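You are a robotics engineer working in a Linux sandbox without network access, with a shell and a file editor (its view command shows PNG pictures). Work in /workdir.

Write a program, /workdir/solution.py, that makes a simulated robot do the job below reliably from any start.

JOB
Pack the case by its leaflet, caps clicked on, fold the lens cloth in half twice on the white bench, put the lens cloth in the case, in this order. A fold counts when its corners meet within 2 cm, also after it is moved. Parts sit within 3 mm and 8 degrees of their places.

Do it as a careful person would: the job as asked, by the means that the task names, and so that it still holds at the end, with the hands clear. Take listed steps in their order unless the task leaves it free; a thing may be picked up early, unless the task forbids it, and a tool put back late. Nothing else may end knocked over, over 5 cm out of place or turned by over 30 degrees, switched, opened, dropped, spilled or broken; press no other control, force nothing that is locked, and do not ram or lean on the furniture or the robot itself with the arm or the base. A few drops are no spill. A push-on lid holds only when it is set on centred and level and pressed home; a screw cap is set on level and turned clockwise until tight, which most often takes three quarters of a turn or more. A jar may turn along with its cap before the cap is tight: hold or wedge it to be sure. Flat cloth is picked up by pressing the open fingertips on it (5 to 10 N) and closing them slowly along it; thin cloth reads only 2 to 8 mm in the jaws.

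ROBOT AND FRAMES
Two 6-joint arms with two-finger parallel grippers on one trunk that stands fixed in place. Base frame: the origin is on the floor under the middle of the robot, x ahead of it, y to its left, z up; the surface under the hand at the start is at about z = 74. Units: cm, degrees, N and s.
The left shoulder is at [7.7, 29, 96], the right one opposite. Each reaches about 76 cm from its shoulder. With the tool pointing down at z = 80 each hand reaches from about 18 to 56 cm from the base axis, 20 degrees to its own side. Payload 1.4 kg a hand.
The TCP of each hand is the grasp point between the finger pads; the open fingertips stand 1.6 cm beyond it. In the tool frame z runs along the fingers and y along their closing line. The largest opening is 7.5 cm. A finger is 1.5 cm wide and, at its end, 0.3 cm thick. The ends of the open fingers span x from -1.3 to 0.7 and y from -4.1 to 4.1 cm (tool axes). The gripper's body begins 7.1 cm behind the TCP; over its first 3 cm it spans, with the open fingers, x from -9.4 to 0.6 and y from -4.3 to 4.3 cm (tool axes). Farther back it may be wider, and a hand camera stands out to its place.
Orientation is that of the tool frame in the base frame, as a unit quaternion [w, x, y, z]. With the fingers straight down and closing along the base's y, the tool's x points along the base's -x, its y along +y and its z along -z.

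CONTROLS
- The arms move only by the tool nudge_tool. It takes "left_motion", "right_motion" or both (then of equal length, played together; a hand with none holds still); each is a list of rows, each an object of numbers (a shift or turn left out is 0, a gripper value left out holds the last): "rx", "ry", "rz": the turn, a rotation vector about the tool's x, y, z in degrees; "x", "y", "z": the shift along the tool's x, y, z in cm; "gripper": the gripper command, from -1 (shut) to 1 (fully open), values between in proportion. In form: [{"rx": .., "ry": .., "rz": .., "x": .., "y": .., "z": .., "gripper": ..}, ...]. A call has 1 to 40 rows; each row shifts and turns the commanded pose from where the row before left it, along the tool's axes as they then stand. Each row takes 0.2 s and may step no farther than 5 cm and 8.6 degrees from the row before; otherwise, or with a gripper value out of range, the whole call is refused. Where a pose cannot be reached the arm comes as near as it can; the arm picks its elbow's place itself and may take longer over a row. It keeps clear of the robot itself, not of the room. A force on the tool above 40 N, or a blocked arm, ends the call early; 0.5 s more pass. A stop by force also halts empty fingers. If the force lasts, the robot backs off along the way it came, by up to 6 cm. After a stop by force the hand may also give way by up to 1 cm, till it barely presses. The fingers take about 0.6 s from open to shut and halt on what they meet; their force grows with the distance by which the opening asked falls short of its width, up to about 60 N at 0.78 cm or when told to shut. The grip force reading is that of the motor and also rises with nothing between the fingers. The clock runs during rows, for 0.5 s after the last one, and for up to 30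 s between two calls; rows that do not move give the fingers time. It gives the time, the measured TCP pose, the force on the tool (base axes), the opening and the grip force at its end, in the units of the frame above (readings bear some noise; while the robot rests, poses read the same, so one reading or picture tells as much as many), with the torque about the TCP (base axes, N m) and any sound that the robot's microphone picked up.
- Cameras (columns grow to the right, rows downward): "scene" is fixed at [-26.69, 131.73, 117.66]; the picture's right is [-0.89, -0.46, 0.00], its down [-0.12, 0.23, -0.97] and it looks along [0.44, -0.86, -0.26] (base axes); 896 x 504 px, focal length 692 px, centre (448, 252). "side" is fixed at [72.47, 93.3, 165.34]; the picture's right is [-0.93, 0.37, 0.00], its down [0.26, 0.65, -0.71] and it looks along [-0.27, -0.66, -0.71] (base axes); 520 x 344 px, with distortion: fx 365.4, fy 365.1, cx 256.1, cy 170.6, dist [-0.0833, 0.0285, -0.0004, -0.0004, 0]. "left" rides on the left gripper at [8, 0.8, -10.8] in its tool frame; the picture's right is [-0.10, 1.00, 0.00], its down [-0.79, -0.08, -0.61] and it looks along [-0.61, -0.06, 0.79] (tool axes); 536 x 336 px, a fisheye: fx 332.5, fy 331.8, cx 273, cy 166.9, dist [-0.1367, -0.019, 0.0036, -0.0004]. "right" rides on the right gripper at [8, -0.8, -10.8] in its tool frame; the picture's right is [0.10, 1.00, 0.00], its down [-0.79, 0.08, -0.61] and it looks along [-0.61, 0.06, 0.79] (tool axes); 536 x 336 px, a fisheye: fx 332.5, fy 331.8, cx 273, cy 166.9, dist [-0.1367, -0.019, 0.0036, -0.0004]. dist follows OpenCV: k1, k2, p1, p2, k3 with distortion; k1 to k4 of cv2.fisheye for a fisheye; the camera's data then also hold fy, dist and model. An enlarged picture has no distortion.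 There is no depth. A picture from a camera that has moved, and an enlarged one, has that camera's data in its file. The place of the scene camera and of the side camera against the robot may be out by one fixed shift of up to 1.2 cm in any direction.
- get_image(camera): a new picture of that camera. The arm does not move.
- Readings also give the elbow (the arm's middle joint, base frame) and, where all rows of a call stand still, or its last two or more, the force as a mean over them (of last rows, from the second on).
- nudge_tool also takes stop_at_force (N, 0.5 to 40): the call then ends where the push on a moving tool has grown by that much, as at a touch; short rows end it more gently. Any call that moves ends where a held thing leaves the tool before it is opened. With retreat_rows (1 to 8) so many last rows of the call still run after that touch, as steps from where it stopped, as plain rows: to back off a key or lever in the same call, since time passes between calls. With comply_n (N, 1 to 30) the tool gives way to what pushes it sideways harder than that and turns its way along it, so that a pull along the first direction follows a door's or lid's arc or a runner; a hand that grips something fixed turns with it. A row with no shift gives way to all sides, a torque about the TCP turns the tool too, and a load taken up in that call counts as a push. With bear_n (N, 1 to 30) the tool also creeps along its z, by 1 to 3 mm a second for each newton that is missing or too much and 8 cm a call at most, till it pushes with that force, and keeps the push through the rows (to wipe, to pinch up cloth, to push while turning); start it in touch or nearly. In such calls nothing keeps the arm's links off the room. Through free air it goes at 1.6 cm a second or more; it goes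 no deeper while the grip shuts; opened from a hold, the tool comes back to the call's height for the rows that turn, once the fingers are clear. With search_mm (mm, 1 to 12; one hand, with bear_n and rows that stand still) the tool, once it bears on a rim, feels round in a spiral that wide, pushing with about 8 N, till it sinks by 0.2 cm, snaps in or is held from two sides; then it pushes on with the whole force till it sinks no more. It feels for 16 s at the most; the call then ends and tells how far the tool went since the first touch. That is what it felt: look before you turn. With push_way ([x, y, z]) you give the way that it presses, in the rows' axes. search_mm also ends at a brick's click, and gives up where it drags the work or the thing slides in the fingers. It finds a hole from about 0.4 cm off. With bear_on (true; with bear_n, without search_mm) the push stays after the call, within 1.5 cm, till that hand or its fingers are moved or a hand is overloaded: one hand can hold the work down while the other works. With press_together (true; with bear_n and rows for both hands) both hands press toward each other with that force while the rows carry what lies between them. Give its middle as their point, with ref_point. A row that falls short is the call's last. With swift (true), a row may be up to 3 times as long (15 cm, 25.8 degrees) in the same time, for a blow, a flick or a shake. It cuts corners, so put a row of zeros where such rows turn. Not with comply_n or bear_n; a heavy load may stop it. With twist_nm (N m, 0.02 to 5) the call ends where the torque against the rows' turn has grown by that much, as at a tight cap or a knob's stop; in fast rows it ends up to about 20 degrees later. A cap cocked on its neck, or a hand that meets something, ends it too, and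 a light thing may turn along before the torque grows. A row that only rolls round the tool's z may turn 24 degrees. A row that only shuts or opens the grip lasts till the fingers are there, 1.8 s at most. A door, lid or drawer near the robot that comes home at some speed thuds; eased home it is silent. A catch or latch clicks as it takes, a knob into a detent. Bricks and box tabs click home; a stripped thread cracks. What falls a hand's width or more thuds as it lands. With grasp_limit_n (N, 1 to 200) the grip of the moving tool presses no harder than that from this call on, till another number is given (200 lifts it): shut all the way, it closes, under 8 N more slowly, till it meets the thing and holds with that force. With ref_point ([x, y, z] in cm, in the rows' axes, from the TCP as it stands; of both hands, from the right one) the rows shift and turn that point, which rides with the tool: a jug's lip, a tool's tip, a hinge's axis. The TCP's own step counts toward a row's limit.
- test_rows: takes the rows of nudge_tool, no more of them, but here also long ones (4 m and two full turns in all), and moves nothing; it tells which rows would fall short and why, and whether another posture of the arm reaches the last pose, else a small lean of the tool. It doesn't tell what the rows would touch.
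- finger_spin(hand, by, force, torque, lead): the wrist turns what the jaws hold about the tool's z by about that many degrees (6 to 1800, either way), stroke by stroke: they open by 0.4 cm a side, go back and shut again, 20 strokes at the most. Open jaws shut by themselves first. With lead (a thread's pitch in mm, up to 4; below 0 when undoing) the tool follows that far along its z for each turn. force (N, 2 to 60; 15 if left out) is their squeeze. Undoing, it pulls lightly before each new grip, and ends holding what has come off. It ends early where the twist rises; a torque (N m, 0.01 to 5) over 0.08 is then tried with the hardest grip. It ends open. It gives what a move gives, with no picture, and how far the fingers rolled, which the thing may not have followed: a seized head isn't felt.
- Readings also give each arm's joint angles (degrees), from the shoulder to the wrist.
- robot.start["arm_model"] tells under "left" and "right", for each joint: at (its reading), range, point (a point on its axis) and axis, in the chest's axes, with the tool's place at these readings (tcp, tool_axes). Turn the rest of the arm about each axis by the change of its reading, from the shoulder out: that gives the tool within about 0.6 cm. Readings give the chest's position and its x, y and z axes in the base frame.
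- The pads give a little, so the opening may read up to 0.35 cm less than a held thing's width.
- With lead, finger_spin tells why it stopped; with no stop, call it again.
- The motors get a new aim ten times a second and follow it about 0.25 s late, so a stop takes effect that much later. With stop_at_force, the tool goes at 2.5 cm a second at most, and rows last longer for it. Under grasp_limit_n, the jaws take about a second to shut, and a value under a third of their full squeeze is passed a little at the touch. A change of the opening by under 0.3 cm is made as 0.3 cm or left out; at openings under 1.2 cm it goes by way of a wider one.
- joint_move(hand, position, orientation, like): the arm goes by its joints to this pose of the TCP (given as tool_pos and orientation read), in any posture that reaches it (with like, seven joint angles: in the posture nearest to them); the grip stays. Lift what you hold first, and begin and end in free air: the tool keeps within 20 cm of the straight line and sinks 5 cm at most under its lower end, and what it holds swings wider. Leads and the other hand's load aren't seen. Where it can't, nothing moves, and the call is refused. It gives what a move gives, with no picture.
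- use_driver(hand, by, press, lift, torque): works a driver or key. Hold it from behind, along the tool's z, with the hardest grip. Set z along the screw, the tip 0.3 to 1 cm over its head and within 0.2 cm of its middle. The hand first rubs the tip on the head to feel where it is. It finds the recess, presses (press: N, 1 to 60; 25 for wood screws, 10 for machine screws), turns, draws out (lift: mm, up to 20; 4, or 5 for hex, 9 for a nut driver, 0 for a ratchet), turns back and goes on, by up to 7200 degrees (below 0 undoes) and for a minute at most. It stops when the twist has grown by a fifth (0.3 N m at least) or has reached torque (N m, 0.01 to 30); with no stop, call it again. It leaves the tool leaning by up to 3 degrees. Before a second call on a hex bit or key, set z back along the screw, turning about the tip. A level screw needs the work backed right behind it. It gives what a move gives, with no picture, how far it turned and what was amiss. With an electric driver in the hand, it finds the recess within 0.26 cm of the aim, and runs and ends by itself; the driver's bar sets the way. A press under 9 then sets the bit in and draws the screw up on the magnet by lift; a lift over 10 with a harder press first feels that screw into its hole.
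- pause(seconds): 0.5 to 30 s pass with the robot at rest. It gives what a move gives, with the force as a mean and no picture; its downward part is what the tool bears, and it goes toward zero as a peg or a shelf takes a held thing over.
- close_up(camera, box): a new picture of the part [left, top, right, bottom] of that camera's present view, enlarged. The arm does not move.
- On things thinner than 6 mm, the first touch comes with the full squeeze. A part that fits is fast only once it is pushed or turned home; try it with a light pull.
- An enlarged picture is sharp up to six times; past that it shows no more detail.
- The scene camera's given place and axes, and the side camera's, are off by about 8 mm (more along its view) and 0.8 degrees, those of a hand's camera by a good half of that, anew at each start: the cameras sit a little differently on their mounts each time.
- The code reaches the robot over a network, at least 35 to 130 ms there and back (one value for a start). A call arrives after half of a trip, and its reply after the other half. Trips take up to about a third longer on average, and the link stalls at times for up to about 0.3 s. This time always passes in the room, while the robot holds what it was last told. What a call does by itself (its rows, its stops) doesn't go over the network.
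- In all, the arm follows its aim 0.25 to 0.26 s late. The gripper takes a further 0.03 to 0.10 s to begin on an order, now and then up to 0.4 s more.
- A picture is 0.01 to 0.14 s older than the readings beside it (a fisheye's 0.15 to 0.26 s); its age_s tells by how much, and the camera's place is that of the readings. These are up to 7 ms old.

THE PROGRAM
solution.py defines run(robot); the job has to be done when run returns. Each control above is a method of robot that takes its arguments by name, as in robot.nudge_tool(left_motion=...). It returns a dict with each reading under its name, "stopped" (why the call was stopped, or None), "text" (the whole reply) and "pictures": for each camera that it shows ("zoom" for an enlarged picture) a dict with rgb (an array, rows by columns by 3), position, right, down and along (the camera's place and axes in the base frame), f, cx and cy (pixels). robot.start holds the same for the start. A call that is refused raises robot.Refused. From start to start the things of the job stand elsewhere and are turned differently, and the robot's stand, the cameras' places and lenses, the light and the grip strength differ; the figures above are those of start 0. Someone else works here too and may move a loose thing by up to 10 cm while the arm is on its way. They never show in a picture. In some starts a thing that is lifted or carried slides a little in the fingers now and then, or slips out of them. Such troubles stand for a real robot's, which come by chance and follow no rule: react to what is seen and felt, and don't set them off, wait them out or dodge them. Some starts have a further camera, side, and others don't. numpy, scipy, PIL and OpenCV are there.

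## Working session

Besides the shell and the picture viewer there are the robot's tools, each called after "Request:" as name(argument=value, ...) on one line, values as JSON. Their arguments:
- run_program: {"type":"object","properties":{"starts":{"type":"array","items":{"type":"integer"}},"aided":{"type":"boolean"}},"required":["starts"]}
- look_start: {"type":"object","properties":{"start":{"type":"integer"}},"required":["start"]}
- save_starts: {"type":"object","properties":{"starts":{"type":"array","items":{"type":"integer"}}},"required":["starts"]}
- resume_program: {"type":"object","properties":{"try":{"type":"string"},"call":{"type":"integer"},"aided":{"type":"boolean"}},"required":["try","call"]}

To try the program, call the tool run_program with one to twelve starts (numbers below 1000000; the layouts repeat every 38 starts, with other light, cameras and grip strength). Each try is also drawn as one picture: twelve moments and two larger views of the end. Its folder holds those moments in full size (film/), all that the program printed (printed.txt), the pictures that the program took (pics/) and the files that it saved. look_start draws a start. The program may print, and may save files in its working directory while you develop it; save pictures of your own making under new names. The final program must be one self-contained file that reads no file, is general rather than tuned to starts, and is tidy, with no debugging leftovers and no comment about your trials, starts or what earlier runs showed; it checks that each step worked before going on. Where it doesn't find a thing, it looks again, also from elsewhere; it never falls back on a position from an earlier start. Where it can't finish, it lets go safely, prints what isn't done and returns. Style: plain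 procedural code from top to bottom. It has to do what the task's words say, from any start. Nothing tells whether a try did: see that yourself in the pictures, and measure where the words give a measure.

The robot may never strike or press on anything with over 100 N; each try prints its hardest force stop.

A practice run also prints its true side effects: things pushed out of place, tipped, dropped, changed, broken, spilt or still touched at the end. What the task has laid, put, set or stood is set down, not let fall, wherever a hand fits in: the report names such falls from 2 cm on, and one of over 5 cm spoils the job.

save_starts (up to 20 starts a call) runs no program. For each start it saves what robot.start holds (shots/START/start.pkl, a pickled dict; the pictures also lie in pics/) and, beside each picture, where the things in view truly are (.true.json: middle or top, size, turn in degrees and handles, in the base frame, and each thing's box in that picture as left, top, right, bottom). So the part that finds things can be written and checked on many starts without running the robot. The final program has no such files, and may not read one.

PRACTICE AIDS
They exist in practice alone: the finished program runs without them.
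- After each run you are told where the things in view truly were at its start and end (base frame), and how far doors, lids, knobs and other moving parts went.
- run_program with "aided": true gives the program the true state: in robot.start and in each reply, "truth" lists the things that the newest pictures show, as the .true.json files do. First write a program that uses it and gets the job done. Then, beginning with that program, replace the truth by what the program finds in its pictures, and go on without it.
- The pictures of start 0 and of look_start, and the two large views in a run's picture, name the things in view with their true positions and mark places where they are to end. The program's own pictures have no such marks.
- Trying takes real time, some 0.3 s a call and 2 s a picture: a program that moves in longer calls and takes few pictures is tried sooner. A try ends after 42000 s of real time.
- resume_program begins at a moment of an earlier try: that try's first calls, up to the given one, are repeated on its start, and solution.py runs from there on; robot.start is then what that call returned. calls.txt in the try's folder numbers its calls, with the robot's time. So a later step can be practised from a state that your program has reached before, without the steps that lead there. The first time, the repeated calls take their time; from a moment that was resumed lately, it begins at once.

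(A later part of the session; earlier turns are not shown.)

```bash
cd /workdir/dev; wc -l p*.py dbg.py cx.py x9.py mock.py; cat p1.py p3.py
```

```text
  189 p1.py
  244 p2.py
  249 p3.py
  260 p4.py
   70 p5.py
  185 p6.py
   95 p7.py
  180 p8.py
   39 dbg.py
   18 cx.py
   20 x9.py
   79 mock.py
 1628 total
"""Packs the lens care kit by its leaflet, folds the lens cloth twice and lays it in the case.

Lengths are in cm and angles in degrees. Poses are 4 x 4 matrices in the base frame.
"""
import cv2
import numpy as np
from scipy.spatial import ConvexHull
from scipy.spatial.transform import Rotation

BENCH = 74.0
SIDE = {'left': 1.0, 'right': -1.0}
LIMITS = np.array([[-148, 173], [-88, 118], [2, 175], [-88, 88], [2, 178], [-118, 118]], float)
UPPER_ARM, FOREARM, ELBOW_BEND = 26.4, np.hypot(24.5, 6.0), np.arctan2(24.5, 6.0)
FULL_OPEN = 7.5

# Colours are relative to the white of the bench.
COLOUR = {
    'blue': (.23, .39, .63), 'foam': (.3, .3, .33), 'black': (.27, .27, .28), 'glass': (.53, .53, .56),
    'silver': (1.08, 1.08, 1.09), 'pink': (1.11, .96, .95), 'tan': (.7, .53, .36), 'bristle': (.33, .3, .28),
    'red': (.8, .25, .23), 'mint': (.7, .88, .75), 'white': (1.15, 1.15, 1.14), 'teal': (.34, .72, .82),
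    'green': (.32, .66, .41), 'yellow': (1.02, .84, .2), 'cloth': (1.05, .92, .48)}

# Outline of each round part from its foot up: (height, radius, colour of the band that ends here).
PROFILE = {
    'loupe': [(0, 2.1, ''), (1.42, 2.1, 'black'), (1.42, 1.78, 'black'), (3.59, 1.78, 'black'), (3.59, 1.28, 'black'),
              (3.2, 1.28, 'black'), (3.2, 0, 'glass')],
    'tin': [(0, 2.21, ''), (.09, 2.3, 'silver'), (2.37, 2.3, 'silver'), (2.37, 2.04, 'silver'), (3.03, 2.04, 'silver'),
            (3.2, 1.81, 'silver'), (3.2, 0, 'pink')],
    'blower': [(0, 1.8, ''), (.1, 1.89, 'red'), (1.6, 1.89, 'red'), (2.6, 2.24, 'red'), (4.3, 2.24, 'red'),
               (6.2, .8, 'red'), (6.2, .57, 'red'), (9.2, .24, 'black'), (9.2, 0, 'black')],
    'brush': [(0, 1, ''), (.08, 1.07, 'tan'), (4.22, 1.07, 'tan'), (4.22, .94, 'tan'), (5.26, .94, 'silver'),
              (6.88, 1.16, 'bristle'), (7.58, .63, 'bristle'), (7.58, 0, 'bristle')],
    'cleaner': [(0, 1.64, ''), (.06, 1.7, 'teal'), (1.82, 1.7, 'teal'), (4.82, 1.7, 'white'), (5.84, 1.7, 'teal'),
                (6.04, 1.49, 'teal'), (6.04, 1.09, 'teal'), (7.04, 1.09, 'white'), (7.04, .6, 'white'),
                (8.15, .6, 'white'), (8.15, 0, 'white')],
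    'swab tube': [(0, 1.28, ''), (5.92, 1.28, 'mint'), (5.92, 1.05, 'mint'), (6.67, 1.05, 'mint'), (6.86, .78, 'mint'),
                  (6.86, 0, 'white')],
    'tin cap': [(0, 2.31, ''), (.09, 2.4, 'yellow'), (1.05, 2.4, 'yellow'), (1.14, 2.31, 'yellow'), (1.14, 0, 'yellow')],
    'swab cap': [(0, 1.33, ''), (.06, 1.39, 'green'), (1.24, 1.39, 'green'), (1.34, 1.29, 'green'), (1.34, 0, 'green')],
    'cleaner cap': [(0, 1.35, ''), (.1, 1.45, 'white'), (2.46, 1.45, 'white'), (2.54, 1.37, 'white'), (2.54, 0, 'white')]}
SHAPE = {name: np.array([p[:2] for p in outline], float) for name, outline in PROFILE.items()}

# The case, in its own frame: the origin is under its middle and the pockets lie toward +y.
CASE_HALF, CASE_RIM, DIVIDER, FOAM_TOP, CASE_FLOOR = np.array([9.7, 16.1]), 2.22, 2.42, 1.76, .42
FOAM_MIDDLE, FOAM_HALF = np.array([0, 9.49]), np.array([9.34, 6.24])
BAY_MIDDLE, BAY_HALF = np.array([0, -6.4]), np.array([9.3, 9.3])
POCKET = {'loupe': (-6.2, 6.4, 2.15), 'tin': (-6.2, 12.6, 2.35), 'blower': (0, 6.4, 1.95),
          'brush': (0, 12.6, 1.15), 'cleaner': (6.2, 6.4, 1.76), 'swab tube': (6.2, 12.6, 1.35)}

W = {}      # the robot, its latest readings and all that is known about the scene


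class Trouble(Exception):
    """A step could not be done."""


# ---------------------------------------------------------------- geometry and arm model

def rot(v):
    return cv2.Rodrigues(np.radians(np.asarray(v, float)))[0]


def pose(R, p):
    T = np.eye(4)
    T[:3, :3], T[:3, 3] = R, p
    return T


def shift(x=0.0, y=0.0, z=0.0):
    return pose(np.eye(3), [x, y, z])


def twist(v):
    """The pose of a six-vector: shift, then rotation vector."""
    return pose(rot(v[3:]), v[:3])


def inv(T):
    return pose(T[:3, :3].T, -T[:3, :3].T @ T[:3, 3])


def between(A, B):
    """The six-vector that leads from pose A to pose B, in A's axes."""
    D = inv(A) @ B
    return np.r_[D[:3, 3], Rotation.from_matrix(D[:3, :3]).as_rotvec(degrees=True)]


def apply(T, points):
    return np.asarray(points, float) @ T[:3, :3].T + T[:3, 3]


def norm(v):
    return np.linalg.norm(v, axis=-1)


def unit(v):
    return v / (norm(v)[..., None] + 1e-12)


def tool(p, yaw=0.0, pitch=0.0):
    """Fingers down at p, leaning forward by pitch and turned about the vertical by yaw."""
    return pose(rot([0, 0, yaw]) @ rot([0, 180 - pitch, 0]), p)


def chain(hand, q):
    """The tool's pose, and a point and the direction of each joint axis, at joint angles q."""
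    s = SIDE[hand]
    points = np.array([[6, 30 * s, 92], [8, 30 * s, 96], [8, 30 * s, 122.4], [32.5, 30 * s, 128.4],
                       [39.9, 30 * s, 128.4], [43.4, 30 * s, 128.4]])
    axes = np.array([[0, 0, -s], [0, 1, 0], [0, 1, 0], [0, 1, 0], [0, 0, s], [-s, 0, 0]])
    T, moved_points, moved_axes = np.eye(4), [], []
    for p, a, angle in zip(points, axes, q - np.array([0, 0, 90, 0, 90, 0])):
        moved_points.append(apply(T, p))
        moved_axes.append(T[:3, :3] @ a)
        R = rot(a * angle)
        T = T @ pose(R, p - R @ p)
    return T @ tool([56.53, 30 * s, 124.0], 0, 90), np.array(moved_points), np.array(moved_axes)


def forward(hand, q):
    return chain(hand, q)[0]


def joints_for(hand, T):
    """Joint angles for one pose or an array of poses; the elbow is past straight where the arm is too short."""
    s = SIDE[hand]
    x, z, p = T[..., :3, 0], T[..., :3, 2], T[..., :3, 3]
    wrist = p - 16.63 * z - 4.4 * x - [6, 30 * s, 96]
    azimuth = np.arctan2(wrist[..., 1], wrist[..., 0])
    c, n = np.cos(azimuth), np.sin(azimuth)
    z_out, z_side = z[..., 0] * c + z[..., 1] * n, z[..., 1] * c - z[..., 0] * n
    x_out, x_side = x[..., 0] * c + x[..., 1] * n, x[..., 1] * c - x[..., 0] * n
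    dip = np.arctan2(-z[..., 2], z_out)
    dip = np.where(dip < -np.pi / 2, dip + 2 * np.pi, dip)
    swing = np.arcsin(np.clip(z_side, -1, 1))
    r = np.hypot(wrist[..., 0], wrist[..., 1]) - 2 - 7.4 * np.cos(dip)
    h = wrist[..., 2] + 7.4 * np.sin(dip)
    k = (r * r + h * h - UPPER_ARM ** 2 - FOREARM ** 2) / (2 * UPPER_ARM * FOREARM)
    bend = np.arccos(np.clip(k, -1, 1))
    shoulder = np.arctan2(r, h) - np.arctan2(FOREARM * np.sin(bend), UPPER_ARM + FOREARM * np.cos(bend))
    elbow = bend - ELBOW_BEND
    roll = np.arctan2(np.cos(swing) * x_side - np.sin(swing) * (x_out * np.cos(dip) - x[..., 2] * np.sin(dip)),
                      -x_out * np.sin(dip) - x[..., 2] * np.cos(dip))
    return np.degrees(np.stack([-s * azimuth, shoulder, elbow + np.pi / 2 - 3 * np.maximum(k - 1, 0),
                                dip - shoulder - elbow, np.pi / 2 + s * swing, -s * roll], -1))


def joint_room(hand, T):
    """How many degrees the nearest joint stays from its limit or the elbow from straight."""
    q = np.array([joints_for(hand, T), joints_for(hand, shift(*-W['drift'][hand]) @ T) - W['offset'][hand]])
    return np.minimum(np.minimum(q - LIMITS[:, 0], LIMITS[:, 1] - q).min(-1), (q[..., 2] - 17) / 2).min(0)


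def jacobian(hand, q, T):
    """Shift and turn of the frame T, in its own axes, for one degree of each joint."""
    _, points, axes = chain(hand, q)
    return np.vstack([(np.radians(np.cross(axes, T[:3, 3] - points)) @ T[:3, :3]).T, (axes @ T[:3, :3]).T])


def read_pose(hand):
    w, x, y, z = W['reply'][hand + '_orientation']
    return pose(Rotation.from_quat([x, y, z, w]).as_matrix(), W['reply'][hand + '_tool_pos'])


def read_joints(hand):
    return joints_for(hand, read_pose(hand))


def steering(hand, q):
    """Degrees of each joint for one cm of the tool along each base axis."""
    return np.linalg.inv(jacobian(hand, q, shift(*forward(hand, q)[:3, 3])))[:, :3]


def joint_error(hand, steer):
    """By how much the joints differ from their readings: fixed offsets, and a bounded drift of the tool."""
    drift = steer @ W['drift'][hand]
    return W['offset'][hand] + drift / max(1, abs(drift).max() / 10)


def tool_now(hand):
    """Where the tool really is, by the calibration."""
    q = read_joints(hand)
    return forward(hand, q + joint_error(hand, steering(hand, q)))


def opening(hand):
    return W['reply'][hand + '_width']


# ---------------------------------------------------------------- moving the arms

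SLACK = np.array([.15, .9, .3, .45, .45, .4])       # degrees by which each joint trails its command
STIFFNESS = np.array([1.4, 1.4, 1.4, .175, .175, .175])     # N m per degree


def call(tool_name, **arguments):
    W['reply'] = getattr(W['robot'], tool_name)(**arguments)
    W['heard'] += ' '.join(line for line in W['reply']['text'].split('\n') if line.startswith('heard'))
    return W['reply']


def path_to(A, B, step=3.0, turn=6.0, least=1):
    """Poses along the straight way from A to B, without A."""
    v = between(A, B)
    n = max(least, int(np.ceil(max(norm(v[:3]) / step, norm(v[3:]) / turn))))
    return [A @ twist(v * k / n) for k in range(1, n + 1)]


def paths_to(starts, ends, step=3.0, turn=6.0):
    """Straight ways for each hand in ends, all with the same number of poses."""
    n = max(len(path_to(starts[hand], T, step, turn)) for hand, T in ends.items())
    return {hand: path_to(starts[hand], T, step, turn, n) for hand, T in ends.items()}


def send(angles, widths=None, **how):
    """Commands each hand through its list of joint angles; tells whether all rows ran."""
    poses, grips = {hand: [W['command'][hand]] for hand in angles}, []
    for i, row in enumerate(zip(*angles.values())):
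        ways = paths_to({hand: way[-1] for hand, way in poses.items()},
                        {hand: forward(hand, q) for hand, q in zip(angles, row)}, 4.9, 8.4)
        for hand, way in ways.items():
            poses[hand] += way
        grips += [{} if widths is None else {'gripper': float(min(2 * widths[i] / FULL_OPEN - 1, 1))}] * len(way)
    for i in range(0, len(grips), 40):
        rows = {hand + '_motion': [dict(zip(('x', 'y', 'z', 'rx', 'ry', 'rz'), map(float, between(A, B))), **grip)
                                   for A, B, grip in zip(way[i:], way[i + 1:], grips[i:i + 40])]
                for hand, way in poses.items()}
        reply = call('nudge_tool', **rows, **how, grasp_limit_n=max(W['squeeze'][hand] for hand in angles))
        for hand, way in poses.items():
            W['command'][hand] = way[:i + 41][-1]
            if reply['stopped'] or how:
                anchor(hand, read_pose(hand))
        if reply['stopped']:
            return False
    return True


def learn_sag(hand, before):
    """Updates the middle of each joint's dead band from a move in free air that began at these angles."""
    q, sag = read_joints(hand), W['sag'][hand]
    lag = joints_for(hand, W['command'][hand]) - q
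    found = np.where(abs(q - before) > .12, lag - SLACK * np.sign(q - before), np.clip(sag, lag - SLACK, lag + SLACK))
    W['sag'][hand] = np.clip(sag + .3 * (found - sag), -1.5, 1.5)


def motor_angles(hand, T):
    """What the joints read when the tool really is at the pose, or as near to it as they go."""
    low, high = LIMITS[:, 0] + [1, 1, 16, 1, 1, 1], LIMITS[:, 1] - 1
    q = real = np.clip(joints_for(hand, T), low, high)
    for _ in range(4):
        q = np.clip(real - joint_error(hand, steering(hand, q)), low, high)
    return q


def anchor(hand, command):
    """Commands a pose by the joints, after which the commanded pose is known exactly."""
    call('joint_move', hand=hand, position=command[:3, 3].tolist(),
         orientation=np.roll(Rotation.from_matrix(command[:3, :3]).as_quat(), 1).tolist())
    W['command'][hand] = command


def follow(ways, width=None, **how):
    """Runs each hand along its list of poses, each joint's command leading by its dead band."""
    angles = {}
    for hand, poses in ways.items():
        q = np.array([read_joints(hand)] + [motor_angles(hand, T) for T in poses])
        angles[hand] = q[1:] + W['sag'][hand] + SLACK * np.tanh(np.diff(q, axis=0) / .05)
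    return send(angles, None if width is None else [width] * len(poses), **how)


def glide(hand, T, step=3.0, width=None):
    return follow({hand: path_to(tool_now(hand), T, step, 2.5 * step)}, width)


def set_fingers(hand, widths):
    """Runs the fingers through the widths while the arm's command stays."""
    return send({hand: [joints_for(hand, W['command'][hand])] * len(widths)}, widths)


def miss_of(hand, goal, grip):
    """Shift and turn (base axes) still needed to bring the frame grip, which rides on the tool, to the goal."""
    now = tool_now(hand) @ grip
    v = between(now, goal)
    return np.r_[now[:3, :3] @ v[:3], now[:3, :3] @ v[3:]]


def settle(hand, goal, grip=np.eye(4), within=(.1, .1, .2, 1.5, 1.5, 3), tries=8):
    """Brings the frame grip to the goal although the joints stick and slip, by moving few of them at a time."""
    extra = np.zeros(6)
    for _ in range(tries):
        miss = miss_of(hand, goal, grip) / within
        if max(norm(miss[:2]), *abs(miss[2:])) < 1:
            return True
        q = read_joints(hand)
        now = tool_now(hand)
        J = jacobian(hand, joints_for(hand, now), shift(*(now @ grip)[:3, 3])) / np.array(within)[:, None]
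        options = []
        for subset in range(1, 64):
            moving = np.array([subset >> i & 1 for i in range(6)], bool)
            K = J * moving
            step = np.linalg.solve(K.T @ K + .05 * np.eye(6), K.T @ miss)
            step = np.sign(step) * np.maximum(abs(step), np.minimum(SLACK, .3))
            options.append((((miss - K @ step) ** 2).sum() + ((K * np.minimum(SLACK, .3) / 2) ** 2).sum(), step))
        step = min(options, key=lambda option: option[0])[1]
        if not send({hand: [q + step + W['sag'][hand] + np.sign(step) * (SLACK + extra)]}):
            return False
        learn_sag(hand, q)
        stuck = (step != 0) & ((read_joints(hand) - q) * np.sign(step) < .12)
        extra = np.where(stuck, np.minimum(extra + .1, .6), 0)
    return False


# ---------------------------------------------------------------- keeping clear

def hand_points(width):
    """Points on the outside of the fingers, the palm, the wrist and the camera, in the tool frame."""
    points = []
    for z in (1.6, 1, .3, -.5, -1.5, -2.8, -4.2, -5.6, -7.1):
        front, thick = -.9 + .98 * (z - 1.6), .35 + .22 * (1.6 - z)
        points += [(x, s * (width / 2 + y), z) for x in np.linspace(front, .7, 2 + int((.7 - front) / 1.3))
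                   for y in (0, thick) for s in (1, -1)]
    points += [(x, y, z) for x in np.linspace(-9.4, .7, 6) for y in np.linspace(-4.5, 4.5, 7) for z in (-7.1, -10.1)]
    points += [(-4.4 + r * np.cos(t), r * np.sin(t), z) for r, z in ((3.2, -13), (4.5, -16), (4.5, -20), (4.5, -24))
               for t in np.arange(12) * np.pi / 6]
    points += [(x, y, z) for x in (2.5, 4.5, 6.5, 8.3, 10.2) for y in (-2.3, -.8, .8, 2.3) for z in (-10.2, -13)]
    return np.array(points)


def part_points(name):
    return np.vstack([ring_points(0, 0, z, r, 1)[:, :3] for z, r in SHAPE[name] if r > 0])


def obstacles(points, skip=()):
    """For each of the blocks and discs that the scene is made of: how far beside it the points lie, and its top."""
    def beside(xy, middle, half):
        return np.maximum(abs(xy[..., 0] - middle[0]) - half[0], abs(xy[..., 1] - middle[1]) - half[1])

    yield beside(points, (0, 0), (17, 45)), 85.5                        # the robot's own beam and shoulders
    yield np.hypot(points[..., 0] - 6.5, abs(points[..., 1]) - 30) - 5.5, 140.0
    for name, T in W['scene'].items():
        if name == 'case':
            local = apply(inv(T), points)
            edge = beside(local, (0, 0), CASE_HALF)
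            yield edge, BENCH + FOAM_TOP
            yield abs(edge + .18) - .18, BENCH + CASE_RIM
            yield beside(local, (0, 3.08), (CASE_HALF[0], .18)), BENCH + DIVIDER
            for front, top in ((13, 4), (14.5, 8), (16, 13), (18, 28)):     # the leaflet leans back behind the case
                yield beside(local, (front + 20, 3), (20, 28)), BENCH + top
        elif name not in skip:
            outline = np.vstack([SHAPE[name], (SHAPE[name][1:] + SHAPE[name][:-1]) / 2])
            if T[2, 2] > .95:
                distance = norm(points[..., :2] - T[:2, 3])
                for z, r in outline:
                    if ((outline >= (z, r)).all(1)).sum() == 1:
                        yield distance - r, T[2, 3] + z
            else:
                for z, r in outline:
                    middle = apply(T, [0, 0, z])
                    yield norm(points[..., :2] - middle[:2]) - r, middle[2] + r * norm(T[:2, 2])


def floor_under(points, margin, skip=()):
    """The height of the highest thing within the margin of each point, seen from above."""
    height = np.full(points.shape[:-1], BENCH)
    for distance, top in obstacles(points, skip):
        height[(distance < margin) & (height < top)] = top
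    return height


def crowding(clouds, skip=()):
    """For each cloud of points a cost that grows as it nears things; about 1 where it all but touches one."""
    cost = np.exp((BENCH - clouds[..., 2].min(-1)) / .3)
    for distance, top in obstacles(clouds, skip):
        cost += np.exp(np.minimum(-np.maximum(distance, clouds[..., 2] - top).min(-1) / .3, 9))
    return cost


def placed_points(poses, points):
    return np.einsum('nij,kj->nki', poses[:, :3, :3], points) + poses[:, None, :3, 3]


def heading(T):
    """Yaw and pitch of a tool pose."""
    yaw = np.degrees(np.arctan2(-T[0, 1], T[1, 1]))
    along = rot([0, 0, -yaw]) @ T[:3, 2]
    return np.array([yaw, np.degrees(np.arctan2(along[0], -along[2]))])


def route(hand, A, B, width, load=None):
    """Poses from A to B along the lowest and shortest curve that clears everything, or None.

    load is a held part's name and grip.
    """
    points = np.vstack([hand_points(width)] + ([apply(load[1], part_points(load[0]))] if load else []))
    qa, qb = joints_for(hand, A), joints_for(hand, B)
    t = np.linspace(0, 1, 20 + int(max(norm(B[:2, 3] - A[:2, 3]), norm(qb - qa) / 4)))[:, None]
    poses = np.array([forward(hand, q) for q in qa + t * (qb - qa)])
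    cloud = placed_points(poses, points) - poses[:, None, :3, 3]
    pulls = np.array([(0, 0)] + [(r * np.cos(a), r * np.sin(a)) for r in (10, 24) for a in np.arange(8) * np.pi / 4])
    ways = (A[:2, 3] + t * t * (3 - 2 * t) * (B[:2, 3] - A[:2, 3]) + 3 * t * (1 - t) ** 2 * pulls[:, None, None]
            + 3 * t * t * (1 - t) * pulls[:, None]).reshape(-1, len(t), 2)
    run = np.cumsum(norm(np.diff(ways, axis=1, prepend=ways[:, :1])), 1)
    cells = tuple(np.clip((ways[:, :, None, i] + cloud[..., i]) * 2.5 + 250.5, 0, 499).astype(int) for i in (0, 1))
    poses, options = np.tile(poses, (len(ways), 1, 1, 1)), []
    for margin, penalty in ((1.5, 0), (.9, 4), (.4, 10)):
        floor = floor_under(grid_points(*[np.arange(-100, 100, .4)] * 2), margin, load[:1] if load else ())
        need = (floor.reshape(500, 500)[cells] + margin - cloud[..., 2]).max(-1)
        need = np.maximum(need, min(A[2, 3], B[2, 3]))
        need[:, [0, -1]] = np.maximum(need[:, [0, -1]], [A[2, 3], B[2, 3]])
        heights = (need[:, None] - np.maximum(abs(run[..., None] - run[:, None]) - 1.2, 0)).max(-1)
        poses[..., :3, 3] = np.dstack([ways, heights])
        room = joint_room(hand, poses).min(1)
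        cost = (penalty + .12 * run[:, -1] + heights.max(1) / 2 + heights.mean(1) / 2 + np.maximum(4 - room, 0) / 2
                + np.where(room > -2, 0, np.inf))
        options.append((cost.min(), poses[cost.argmin()].copy()))
        if cost.min() < heights.min() + 12:
            break
    cost, poses = min(options, key=lambda option: option[0])
    if np.isinf(cost):
        return None
    poses = np.array([A] + path_to(A, poses[0], .5) + list(poses) + path_to(poses[-1], B, .5))
    rows = np.cumsum(np.maximum(norm(np.diff(poses[:, :3, 3], axis=0)) / (2 if load else 3),
                                abs(np.diff(joints_for(hand, poses), axis=0)).max(1) / 7))
    return list(poses[1:][np.diff(np.floor(rows), prepend=0) > 0]) + [B]


def travel(hand, T, width=None, load=None):
    poses = route(hand, tool_now(hand), T, max(opening(hand), width or 0), load)
    if poses is None:
        raise Trouble('there is no free way for the %s hand' % hand)
    if not follow({hand: poses}, width):
        raise Trouble('the %s hand met something on its way' % hand)


def park(hand):
    travel(hand, tool([24, 46 * SIDE[hand], 100], 35 * SIDE[hand], 0))
```

```bash
cd /workdir/dev; cat p7.py p8.py dbg.py cx.py x9.py
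```

```text
# ---------------------------------------------------------------- seeing the cloth

CELL = .25
MAP_X, MAP_Y = np.arange(10, 95, CELL), np.arange(-55, 75, CELL)


def direction(angle):
    return np.stack([np.cos(np.radians(angle)), np.sin(np.radians(angle))], -1)


def bearing(v):
    return np.degrees(np.arctan2(v[1], v[0]))


def top_view(views, z=BENCH + .15):
    """The bench seen from above, put together from the views, and where any of them shows it."""
    places = grid_points(MAP_X, MAP_Y, z)
    total, sight = np.zeros((len(places), 3)), np.zeros(len(places))
    for view in views:
        pixels, eye = project(view, places), view['camera'][:3, 3] - places
        weight = usable(view, pixels) * (30 * eye[:, 2] / norm(eye) ** 2) ** 6
        total += sample(view['image'], pixels) * weight[:, None]
        sight += weight
    return (total / (sight[:, None] + 1e-12)).reshape(len(MAP_X), len(MAP_Y), 3), sight.reshape(len(MAP_X), -1) > .003


def yellowness(colours):
    """1 for the cloth and 0 for the bench, in light and in shade."""
    red, green, blue = np.moveaxis(colours, -1, 0)
    return np.clip((1 - blue / (green + 1e-3)) / .55, 0, 1) * (green > .7 * red) * (red > .95 * green) * (red > .25)


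def find_front(views):
    """The x at which the bench begins."""
    image, seen = top_view(views, BENCH)
    pale = (image.min(2) > .55) & (image.min(2) > .8 * image.max(2)) | (yellowness(image) > .5)
    span = abs(MAP_Y - W['scene']['case'][1, 3] - 10) < 40
    off = ((seen & ~pale)[:, span].sum(1) >= .7 * seen[:, span].sum(1))
    nearest = min(T[0, 3] for T in W['scene'].values())
    return MAP_X[off & (MAP_X < nearest)].max(initial=17) + 1


def cloth_outline(views):
    """Points around the largest yellow patch, and the share of them that border on something seen."""
    image, seen = top_view(views)
    yellow = (seen & (yellowness(image) > .5)).astype(np.uint8)
    contours = cv2.findContours(cv2.morphologyEx(yellow, cv2.MORPH_OPEN, np.ones((3, 3))), cv2.RETR_EXTERNAL,
                                cv2.CHAIN_APPROX_NONE)[0]
    if not contours:
        return np.zeros((0, 2)), 0
    columns, rows = max(contours, key=cv2.contourArea)[:, 0].T
    return np.c_[MAP_X[rows], MAP_Y[columns]], cv2.erode(seen.astype(np.uint8), np.ones((5, 5)))[rows, columns].mean()


def rectangle(outline):
    """The smallest rectangle around the points: middle, line across it, width along that line, and length."""
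    (x, y), (a, b), angle = cv2.minAreaRect(outline.astype(np.float32))
    sides = [(np.array([x, y]), (angle + 90 * k - 10) % 180 + 10, w - .5, l - .5) for k, (w, l) in enumerate(((a, b), (b, a)))]
    return min((side for side in sides if side[2] < 1.3 * side[3]), key=lambda side: abs(side[1] - 90))


def spots(piece, ahead, across):
    """Points of a rectangle, by shares of its half length and half width."""
    middle, line, width, length = piece
    return (middle + np.multiply.outer(ahead, direction(line - 90)) * length / 2
            + np.multiply.outer(across, direction(line)) * width / 2)


def see_cloth(hand, piece):
    """Looks at the cloth, which is thought to be this rectangle, till all of its outline is seen."""
    views, need = [], np.ones(8)
    targets = np.c_[spots(piece, [-1, -1, -1, 0, 1, 1, 1, 0], [-1, 0, 1, 1, 1, 0, -1, -1]), np.full(8, BENCH)]
    for _ in range(4):
        _, T, worth = best_view([hand], targets, need)
        use(hand)
        travel(hand, T, FULL_OPEN)
        views.append(look(hand))
        need = need * (1 - .8 * worth)
        outline, whole = cloth_outline(views)
        if whole > .99:
            break
    return outline, views


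def see_edge(view, start, along, inward):
    """How far inward of the stretch from start to start + along the view shows an edge of the cloth, or None."""
    across = np.arange(-3, 3.01, .05)
    places = start + np.linspace(0, 1, 15)[:, None, None] * along + across[:, None] * inward
    pixels = project(view, np.dstack([places, np.full(places.shape[:2], BENCH + .15)]))
    yellow, seen = yellowness(sample(view['image'], pixels)), usable(view, pixels)
    steps = np.where(seen[:, 12:] & seen[:, :-12], yellow[:, 12:] - yellow[:, :-12], 0)
    found = [np.average(across[6:-6], weights=np.maximum(s - .7 * s.max(), 0)) for s in steps if s.max() > .5]
    return np.median(found) if len(found) > 3 else None


# ---------------------------------------------------------------- folding

TIP = shift(.7, 0, 1.6)     # the corner of the fingertips that meets the bench
PINCH, INSET = 4.2, 1.2     # the opening at which a pinch begins, and its distance from the cloth's edge
LEANS = np.array([(turn, pitch, roll) for turn in range(-36, 37, 12) for pitch in range(-15, 46, 10)
                  for roll in range(-45, 46, 15)], float)


def leaning(hand, points, line, leans):
    """Tool poses with the fingertips at the points, facing the other hand along the line, but for the leans."""
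    turn, pitch, roll = np.reshape(leans, (-1, 3)).T
    R = Rotation.from_euler('ZXY', np.c_[line + 180 * (hand == 'left') + turn, roll, 180 - pitch], degrees=True).as_matrix()
    poses = np.tile(np.eye(4), np.shape(points)[:-1] + (len(R), 1, 1))
    poses[..., :3, :3], poses[..., :3, 3] = R, np.asarray(points)[..., None, :] - R @ TIP[:3, 3]
    return poses


def best_leans(hand, points, line, span, level=False, liked=(0, 15, 0)):
    """For each point the cost of the easiest lean at which the hand keeps clear and to its own side, and that lean."""
    hull = hand_points(PINCH)[::2] - TIP[:3, 3]
    hull = hull[hull[:, 2] < -3]
    leans = LEANS[(LEANS[:, 2] == 0) & (LEANS[:, 1] > 0)] if level else LEANS
    cloud = hull @ leaning(hand, np.zeros(3), line, leans)[:, :3, :3].transpose(0, 2, 1)
    apart = (cloud[..., :2] @ direction(line) * -SIDE[hand]).max(1) < span / 2 - .6
    leans, cloud = leans[apart], cloud[apart]
    room = joint_room(hand, leaning(hand, points, line, leans))
    cost = np.where(room > 0, 3 * np.exp(-abs(room) / 3), np.inf) + (((leans - liked) / (25, 50, 35)) ** 2).sum(1)
    best = np.argsort(cost, 1)[:, :12]
    cost, cloud = np.take_along_axis(cost, best, 1), points[:, None, None] + cloud[best]
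    cost = cost + 10 * (floor_under(cloud, 1.5) > cloud[..., 2] - 1).any(-1)
    return cost.min(1), leans[best[np.arange(len(points)), cost.argmin(1)]]


def held_points(middles, line, span, ahead, height):
    """Where the fingertips are when the held edge lies along the line, this far ahead of the middles."""
    middles = np.reshape(middles, (-1, 2)) + ahead * direction(line - 90)
    return {hand: np.c_[middles + s * span / 2 * direction(line), np.full(len(middles), BENCH + height)]
            for hand, s in SIDE.items()}


def hold_cost(middles, line, span, ahead, height, level=False):
    return sum(best_leans(hand, points, line, span, level)[0]
               for hand, points in held_points(middles, line, span, ahead, height).items())


def best_place(near, far, width, cost_of):
    """The middle and line with the lowest cost around which the bench is free from near to far ahead."""
    options = []
    for line in (70, 80, 90, 100):
        middles = grid_points(np.arange(W['front'] - near, 60), np.arange(-24, 34, 2))[:, :2]
        ground = spots((middles[:, None], line, width + 2, 2), *grid_points(np.linspace(near, far, 12), np.linspace(-1, 1, 15)).T[:2])
        middles = middles[((floor_under(np.dstack([ground, ground[..., 0]]), 1.5) == BENCH)
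                           & (ground[..., 0] > W['front'])).all(1)]
        if len(middles):
            middles = middles[norm(middles - (32 - near, 0)).argsort()[:40]]
            cost = cost_of(middles, line) + abs(line - 90) / 100
            options.append((cost.min(), middles[cost.argmin()], line))
    if not options or min(option[0] for option in options) > 12:
        raise Trouble('there is no room for the cloth within reach')
    return min(options, key=lambda option: option[0])[1:]


def slide(piece, goal, goal_line):
    """Pushes the cloth over the bench with both fingertips, till its middle lies at the goal."""
    middle, line, width, length = piece
    steps = np.linspace(0, 1, 3 + int(max(norm(goal - middle), abs(goal_line - line) / 3) / 1.5))
    frames = np.array([pose(rot([0, 0, line - 90 + k * (goal_line - line)]), [*(middle + k * (goal - middle)), BENCH])
                       for k in steps])
    options = []
    for x, y, _ in grid_points(np.array([-1, 0, 1]) * (length / 2 - 5), np.array([-1, 0, 1]) * (width / 2 - 5.5)):
        way = apply(frames[-1], [x, y, 0]) - apply(frames[0], [x, y, 0])
        lead = unit(way) @ (apply(frames[0], [x, y, 0]) - frames[0][:3, 3])
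        for hand in SIDE:
            for yaw in range(-180, 180, 30):
                for pitch in (5, 20, 35):
                    poses = frames @ tool([x, y, 0], yaw, pitch) @ inv(TIP)
                    room = joint_room(hand, poses).min()
                    if room > 2 and crowding(placed_points(shift(z=2) @ poses[::3], hand_points(6)[::2])).max() < .01:
                        options.append((-norm(way) - lead + pitch / 10 + 20 / room, hand, poses))
    if not options:
        raise Trouble('no hand can slide the cloth into reach')
    _, hand, poses = min(options, key=lambda option: option[0])
    use(hand)
    travel(hand, shift(z=2) @ poses[0], 6)
    settle(hand, shift(z=.6) @ poses[0], within=(.5, .5, .4, .6, .6, 5))
    follow({hand: [poses[0]] * 8 + list(poses)}, bear_n=3)
    glide(hand, shift(z=4) @ tool_now(hand), 1.5)


def fingertips(hand):
    return (tool_now(hand) @ TIP)[:3, 3]


def set_all_fingers(hands, widths):
    return send({hand: [joints_for(hand, W['command'][hand])] * len(widths) for hand in hands}, widths)


def pinch(downs, force=8):
    """Presses each hand's open fingertips on the cloth at its pose and closes them along it; tells whether all hold."""
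    for hand, down in downs.items():
        glide(hand, shift(z=.8) @ down, 1.5)
        settle(hand, shift(z=.8) @ down, within=(.2, .2, .4, .7, .7, 3))
        glide(hand, shift(z=-.2) @ down, .4)
        for _ in range(3):
            height = fingertips(hand)[2]
            press(hand, TIP, force)
            if height - fingertips(hand)[2] < .6:
                break
        W['squeeze'][hand] = 200
    if not set_all_fingers(downs, np.r_[np.arange(PINCH, 1.2, -.35), 0, 0]):
        for hand in downs:
            press(hand, TIP, force)
        set_all_fingers(downs, [0, 0])
    for hand in downs:
        press(hand, TIP, 0)
    return min(map(opening, downs)) > .08


def take_midline(piece):
    """Pinches the cloth at both ends of the line across its middle. Gives each hand's lean."""
    middle, line, width, length = piece
    leans, downs, ahead = {}, {}, direction(line - 90)
    for hand, point in held_points(middle, line, width - 2 * INSET, 0, 0).items():
        inward = -SIDE[hand] * direction(line)
        leans[hand] = best_leans(hand, point, line, width - 2 * INSET, True)[1][0]
        down = leaning(hand, point[0], line, leans[hand])[0]
        travel(hand, shift(*-3 * inward, 9) @ down, PINCH)
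        glide(hand, shift(z=7) @ down)
        view, edge = look(hand), spots(piece, 0, SIDE[hand])
        offsets = [see_edge(view, edge - 3 * ahead, 6 * ahead, inward)] + [
            see_edge(view, edge - s * length / 2 * ahead + 1.5 * inward, 4 * inward, s * ahead) for s in (1, -1)]
        note((hand, offsets))
        side, near, far = [offset or 0 for offset in offsets]
        downs[hand] = shift(*(side * inward + (near - far) / 2 * ahead)) @ down
    if not pinch(downs):
        raise Trouble('the hands did not get the cloth')
    return leans


def move_line(points, leans, step=2.0):
    """Brings the fingertips of both hands to the points together."""
    starts, ways = {hand: fingertips(hand) for hand in SIDE}, {hand: [tool_now(hand)] for hand in SIDE}
    for k in np.linspace(0, 1, 2 + int(max(norm(points[hand][0] - starts[hand]) for hand in SIDE) / 9))[1:]:
        now = {hand: starts[hand] + k * (points[hand] - starts[hand]) for hand in SIDE}
        across = (now['left'] - now['right'])[0]
        ends = {hand: leaning(hand, point[0], bearing(across),
                              best_leans(hand, point, bearing(across), norm(across), liked=leans[hand])[1])[0]
                for hand, point in now.items()}
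        for hand, way in paths_to({hand: way[-1] for hand, way in ways.items()}, ends, step, 2.5 * step).items():
            ways[hand] += way
    return follow({hand: way[1:] for hand, way in ways.items()}) and min(map(opening, SIDE)) > .06


def fold(piece):
    """Lifts the cloth by its midline, so that the halves hang together, and draws it down flat on the bench."""
    _, line, width, length = piece
    span, hang = width - 2 * INSET, length / 2 - 1.2
    states = ((length / 2 + 5, hang + 2.5), (length / 2 - 3, hang - 2.5), (5, 4.5), (1, 1.5))
    goal, goal_line = best_place(-.5, length / 2 + 3, width,
                                 lambda middles, line: sum(hold_cost(middles, line, span, *state) for state in states))
    leans = take_midline(piece)
    note('pinched')
    across, middle = fingertips('left') - fingertips('right'), (fingertips('left') + fingertips('right'))[:2] / 2
    span = norm(across) - .3
    moves = [(middle, bearing(across), 0, 5), (middle, bearing(across), 0, hang + 2.5)]
    for i, (middle, line, ahead, height) in enumerate(moves + [(goal, goal_line, *state) for state in states]):
        if height < 5:
            leans = {hand: (lean[0], min(lean[1], 25), SIDE[hand] * 45) for hand, lean in leans.items()}
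        if not move_line(held_points(middle, line, span, ahead, height), leans, 1.5):
            raise Trouble('the cloth slipped from the fingers')
        note(i)
    set_all_fingers(SIDE, [1.5, 2, 2])
    for step in (np.r_[-3 * direction(goal_line - 90), .8], (0, 0, 5)):
        follow({hand: path_to(tool_now(hand), shift(*step) @ tool_now(hand), least=4) for hand in SIDE})
    note('open')
    park('right')
    W['active'] = 'left'
    return (goal + length / 4 * direction(goal_line - 90), goal_line + 90, length / 2, width)




import pickle,os,time,traceback,inspect,sys
np.set_printoptions(precision=2,suppress=True,linewidth=180)
LOG=open('log.txt','w');VIEWS=[];CALLS=[]
def log(*a): print(*a,file=LOG,flush=True)
def begin(robot):
    W.update({'robot':robot,'reply':robot.start,'scene':{},'offset':{h:np.zeros(6) for h in SIDE},'drift':{h:np.zeros(3) for h in SIDE},'mount':{h:np.eye(4) for h in SIDE},'command':{},'sag':{h:np.zeros(6) for h in SIDE},'squeeze':{h:200 for h in SIDE},'heard':'','last view':{},'open view':{},'active':None})
def pack_view(v):
    v={k:a for k,a in v.items() if k not in('free','hulls')};v['image']=cv2.imencode('.png',(v['image']*v['white']).round().astype(np.uint8))[1];return v
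def who(k=2): return sys._getframe(k).f_code.co_name
_make_view=make_view
def make_view(*a):
    v=_make_view(*a);v['id']=len(VIEWS);v['scene']=dict(W['scene']);v['n']=len(CALLS);VIEWS.append(pack_view(v));CALLS.append(None);return v
_call=call
def call(tool_name,**a):
    r=_call(tool_name,**a);CALLS.append({k:v for k,v in r.items() if k not in('pictures','truth')})
    extra=[l for l in r['text'].split('\n') if l.strip() and not l.startswith(('left_','right_','chest','time_s','left joints allow','right joints allow','stops so far'))]
    if r['stopped'] or extra: log('   !',len(CALLS),r['stopped'],' '.join(extra)[:200])
    return r
_fit=fit
def fit(views,name,guess,spread,reaches):
    r=_fit(views,name,guess,spread,reaches)
    if who() not in('see_case','align','find_parts'): log(f'   fit v{views[0].get("id")} {name} {r[1]:.2f} {r[2]}',between(guess,r[0]),who(3 if who()=='see_part' else 2))
    return r
_settle=settle
def settle(hand,goal,grip=np.eye(4),*a,**k):
    n=len(CALLS);ok=_settle(hand,goal,grip,*a,**k);log('   settle',ok,len(CALLS)-n,miss_of(hand,goal,grip));return ok
_plan_move=plan_move
def plan_move(name,goal):
    r=_plan_move(name,goal);log(len(CALLS),W['reply']['time_s'],'PLAN',name,r[0],'pitch',heading(r[1])[1].round(),'z',r[1][2,3].round(1),r[2],r[3],'' if r[4] is goal else r[4][:3,3]);return r
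_see_held=see_held
def see_held(hand,name,grip,goal_from):
    g,goal=_see_held(hand,name,grip,goal_from);P=tool_now(hand)@g;log('   held-goal',P[:3,3]-goal[:3,3],'tilt',np.degrees(P[:2,2]),np.degrees(goal[:2,2]),who());return g,goal
_rise_over=rise_over
def rise_over(hand,*a):
    r=_rise_over(hand,*a);log('   rise',round(r,2),'w',opening(hand),W['reply'][hand+'_gripper_force']);return r
def dump():
    pickle.dump((VIEWS,{k:W[k] for k in W if k in('scene','offset','mount','drift','cloth','edge')},CALLS),open('d.pkl','wb'))
import glob
START=int(os.getcwd().split('start')[-1]) if 'start' in os.getcwd() else 0
def save(tag,im): cv2.imwrite(f'z{len(glob.glob("z*.png")):02d}_{tag}.png',im)
def true_cloth(tag=None,pic=False):
    r=W['robot'].get_image(camera='scene');t=[t for t in r.get('truth',[]) if t['name']=='lens cloth']
    if not t: return None
    c=np.array(t[0]['own_corners'])
    if tag: log(tag,c.round(1).tolist(),'open',t[0]['lies_open'],'top',t[0]['top_z'],'gaps',np.array([norm(c[i]-c[i-1]) for i in range(4)]).round(1))
    if pic:
        p=r['pictures']['scene'];e=np.r_[c.mean(0)[:2],79]-p['position'];u=p['cx']+p['f']*(e@p['right'])/(e@p['along']);v=p['cy']+p['f']*(e@p['down'])/(e@p['along']);u=int(np.clip(u,130,766));v=int(np.clip(v,80,424))
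        save(tag,W['robot'].close_up(camera='scene',box=[u-130,v-80,u+130,v+80])['pictures']['zoom']['rgb'][...,::-1])
    return c
def shot(tag,hand):
    v=look(hand);save(tag+hand[0],(v['image']*v['white']).clip(0,255).astype(np.uint8)[:,60:480,::-1]);return v
def topdump(tag,views,outline):
    im,seen=top_view(views);im=(im[...,::-1]*190).clip(0,255).astype(np.uint8);c=outline.mean(0);i,j=int((c[0]-10)/CELL),int((c[1]+55)/CELL)
    im=np.pad(im,((90,90),(90,90),(0,0)))[i+20:i+160,j+20:j+160][::-1,::-1];save(tag,cv2.resize(im,None,fx=2,fy=2))
    R=rectangle(outline);log(tag,'rect',R[0],np.array(R[1:]),len(views))
def note(tag):
    if type(tag)==tuple: log('   offsets',tag[0],np.array(tag[1],float));return
    if tag in('pinched',2,5,'open'): true_cloth(str(tag),tag==2);log('   tips',*[fingertips(h) for h in SIDE],*[opening(h) for h in SIDE])
    if tag in('pinched',2,'open'): shot(str(tag),'right')
def run(robot):
    begin(robot)
    try:
        views=survey();o,whole=cloth_outline(views);W['front']=find_front(views);log('front',W['front']-W['scene']['case'][0,3])
        P=rectangle(o)
        for k in range(2):
            for attempt in range(3):
                o,views=see_cloth('left',P);P=rectangle(o);topdump('look',views,o)
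                middle,line,width,length=P;cost=hold_cost(middle,line,width-2*INSET,0,0,True)[0];log('cost',cost)
                if cost<1.2: break
                goal,gl=best_place(-length/2-.5,length/2+.5,width,lambda m,l:hold_cost(m,l,width-2*INSET,0,0,True)+norm(m-middle)/60);log('slide to',goal,gl)
                slide(P,goal,gl);P=(goal,gl,width,length)
            P=fold(P)
        o,views=see_cloth('left',P);topdump('end',views,o);true_cloth('end')
    except Exception: log(traceback.format_exc());print('FAILED',traceback.format_exc()[-100:])
    dump()
```

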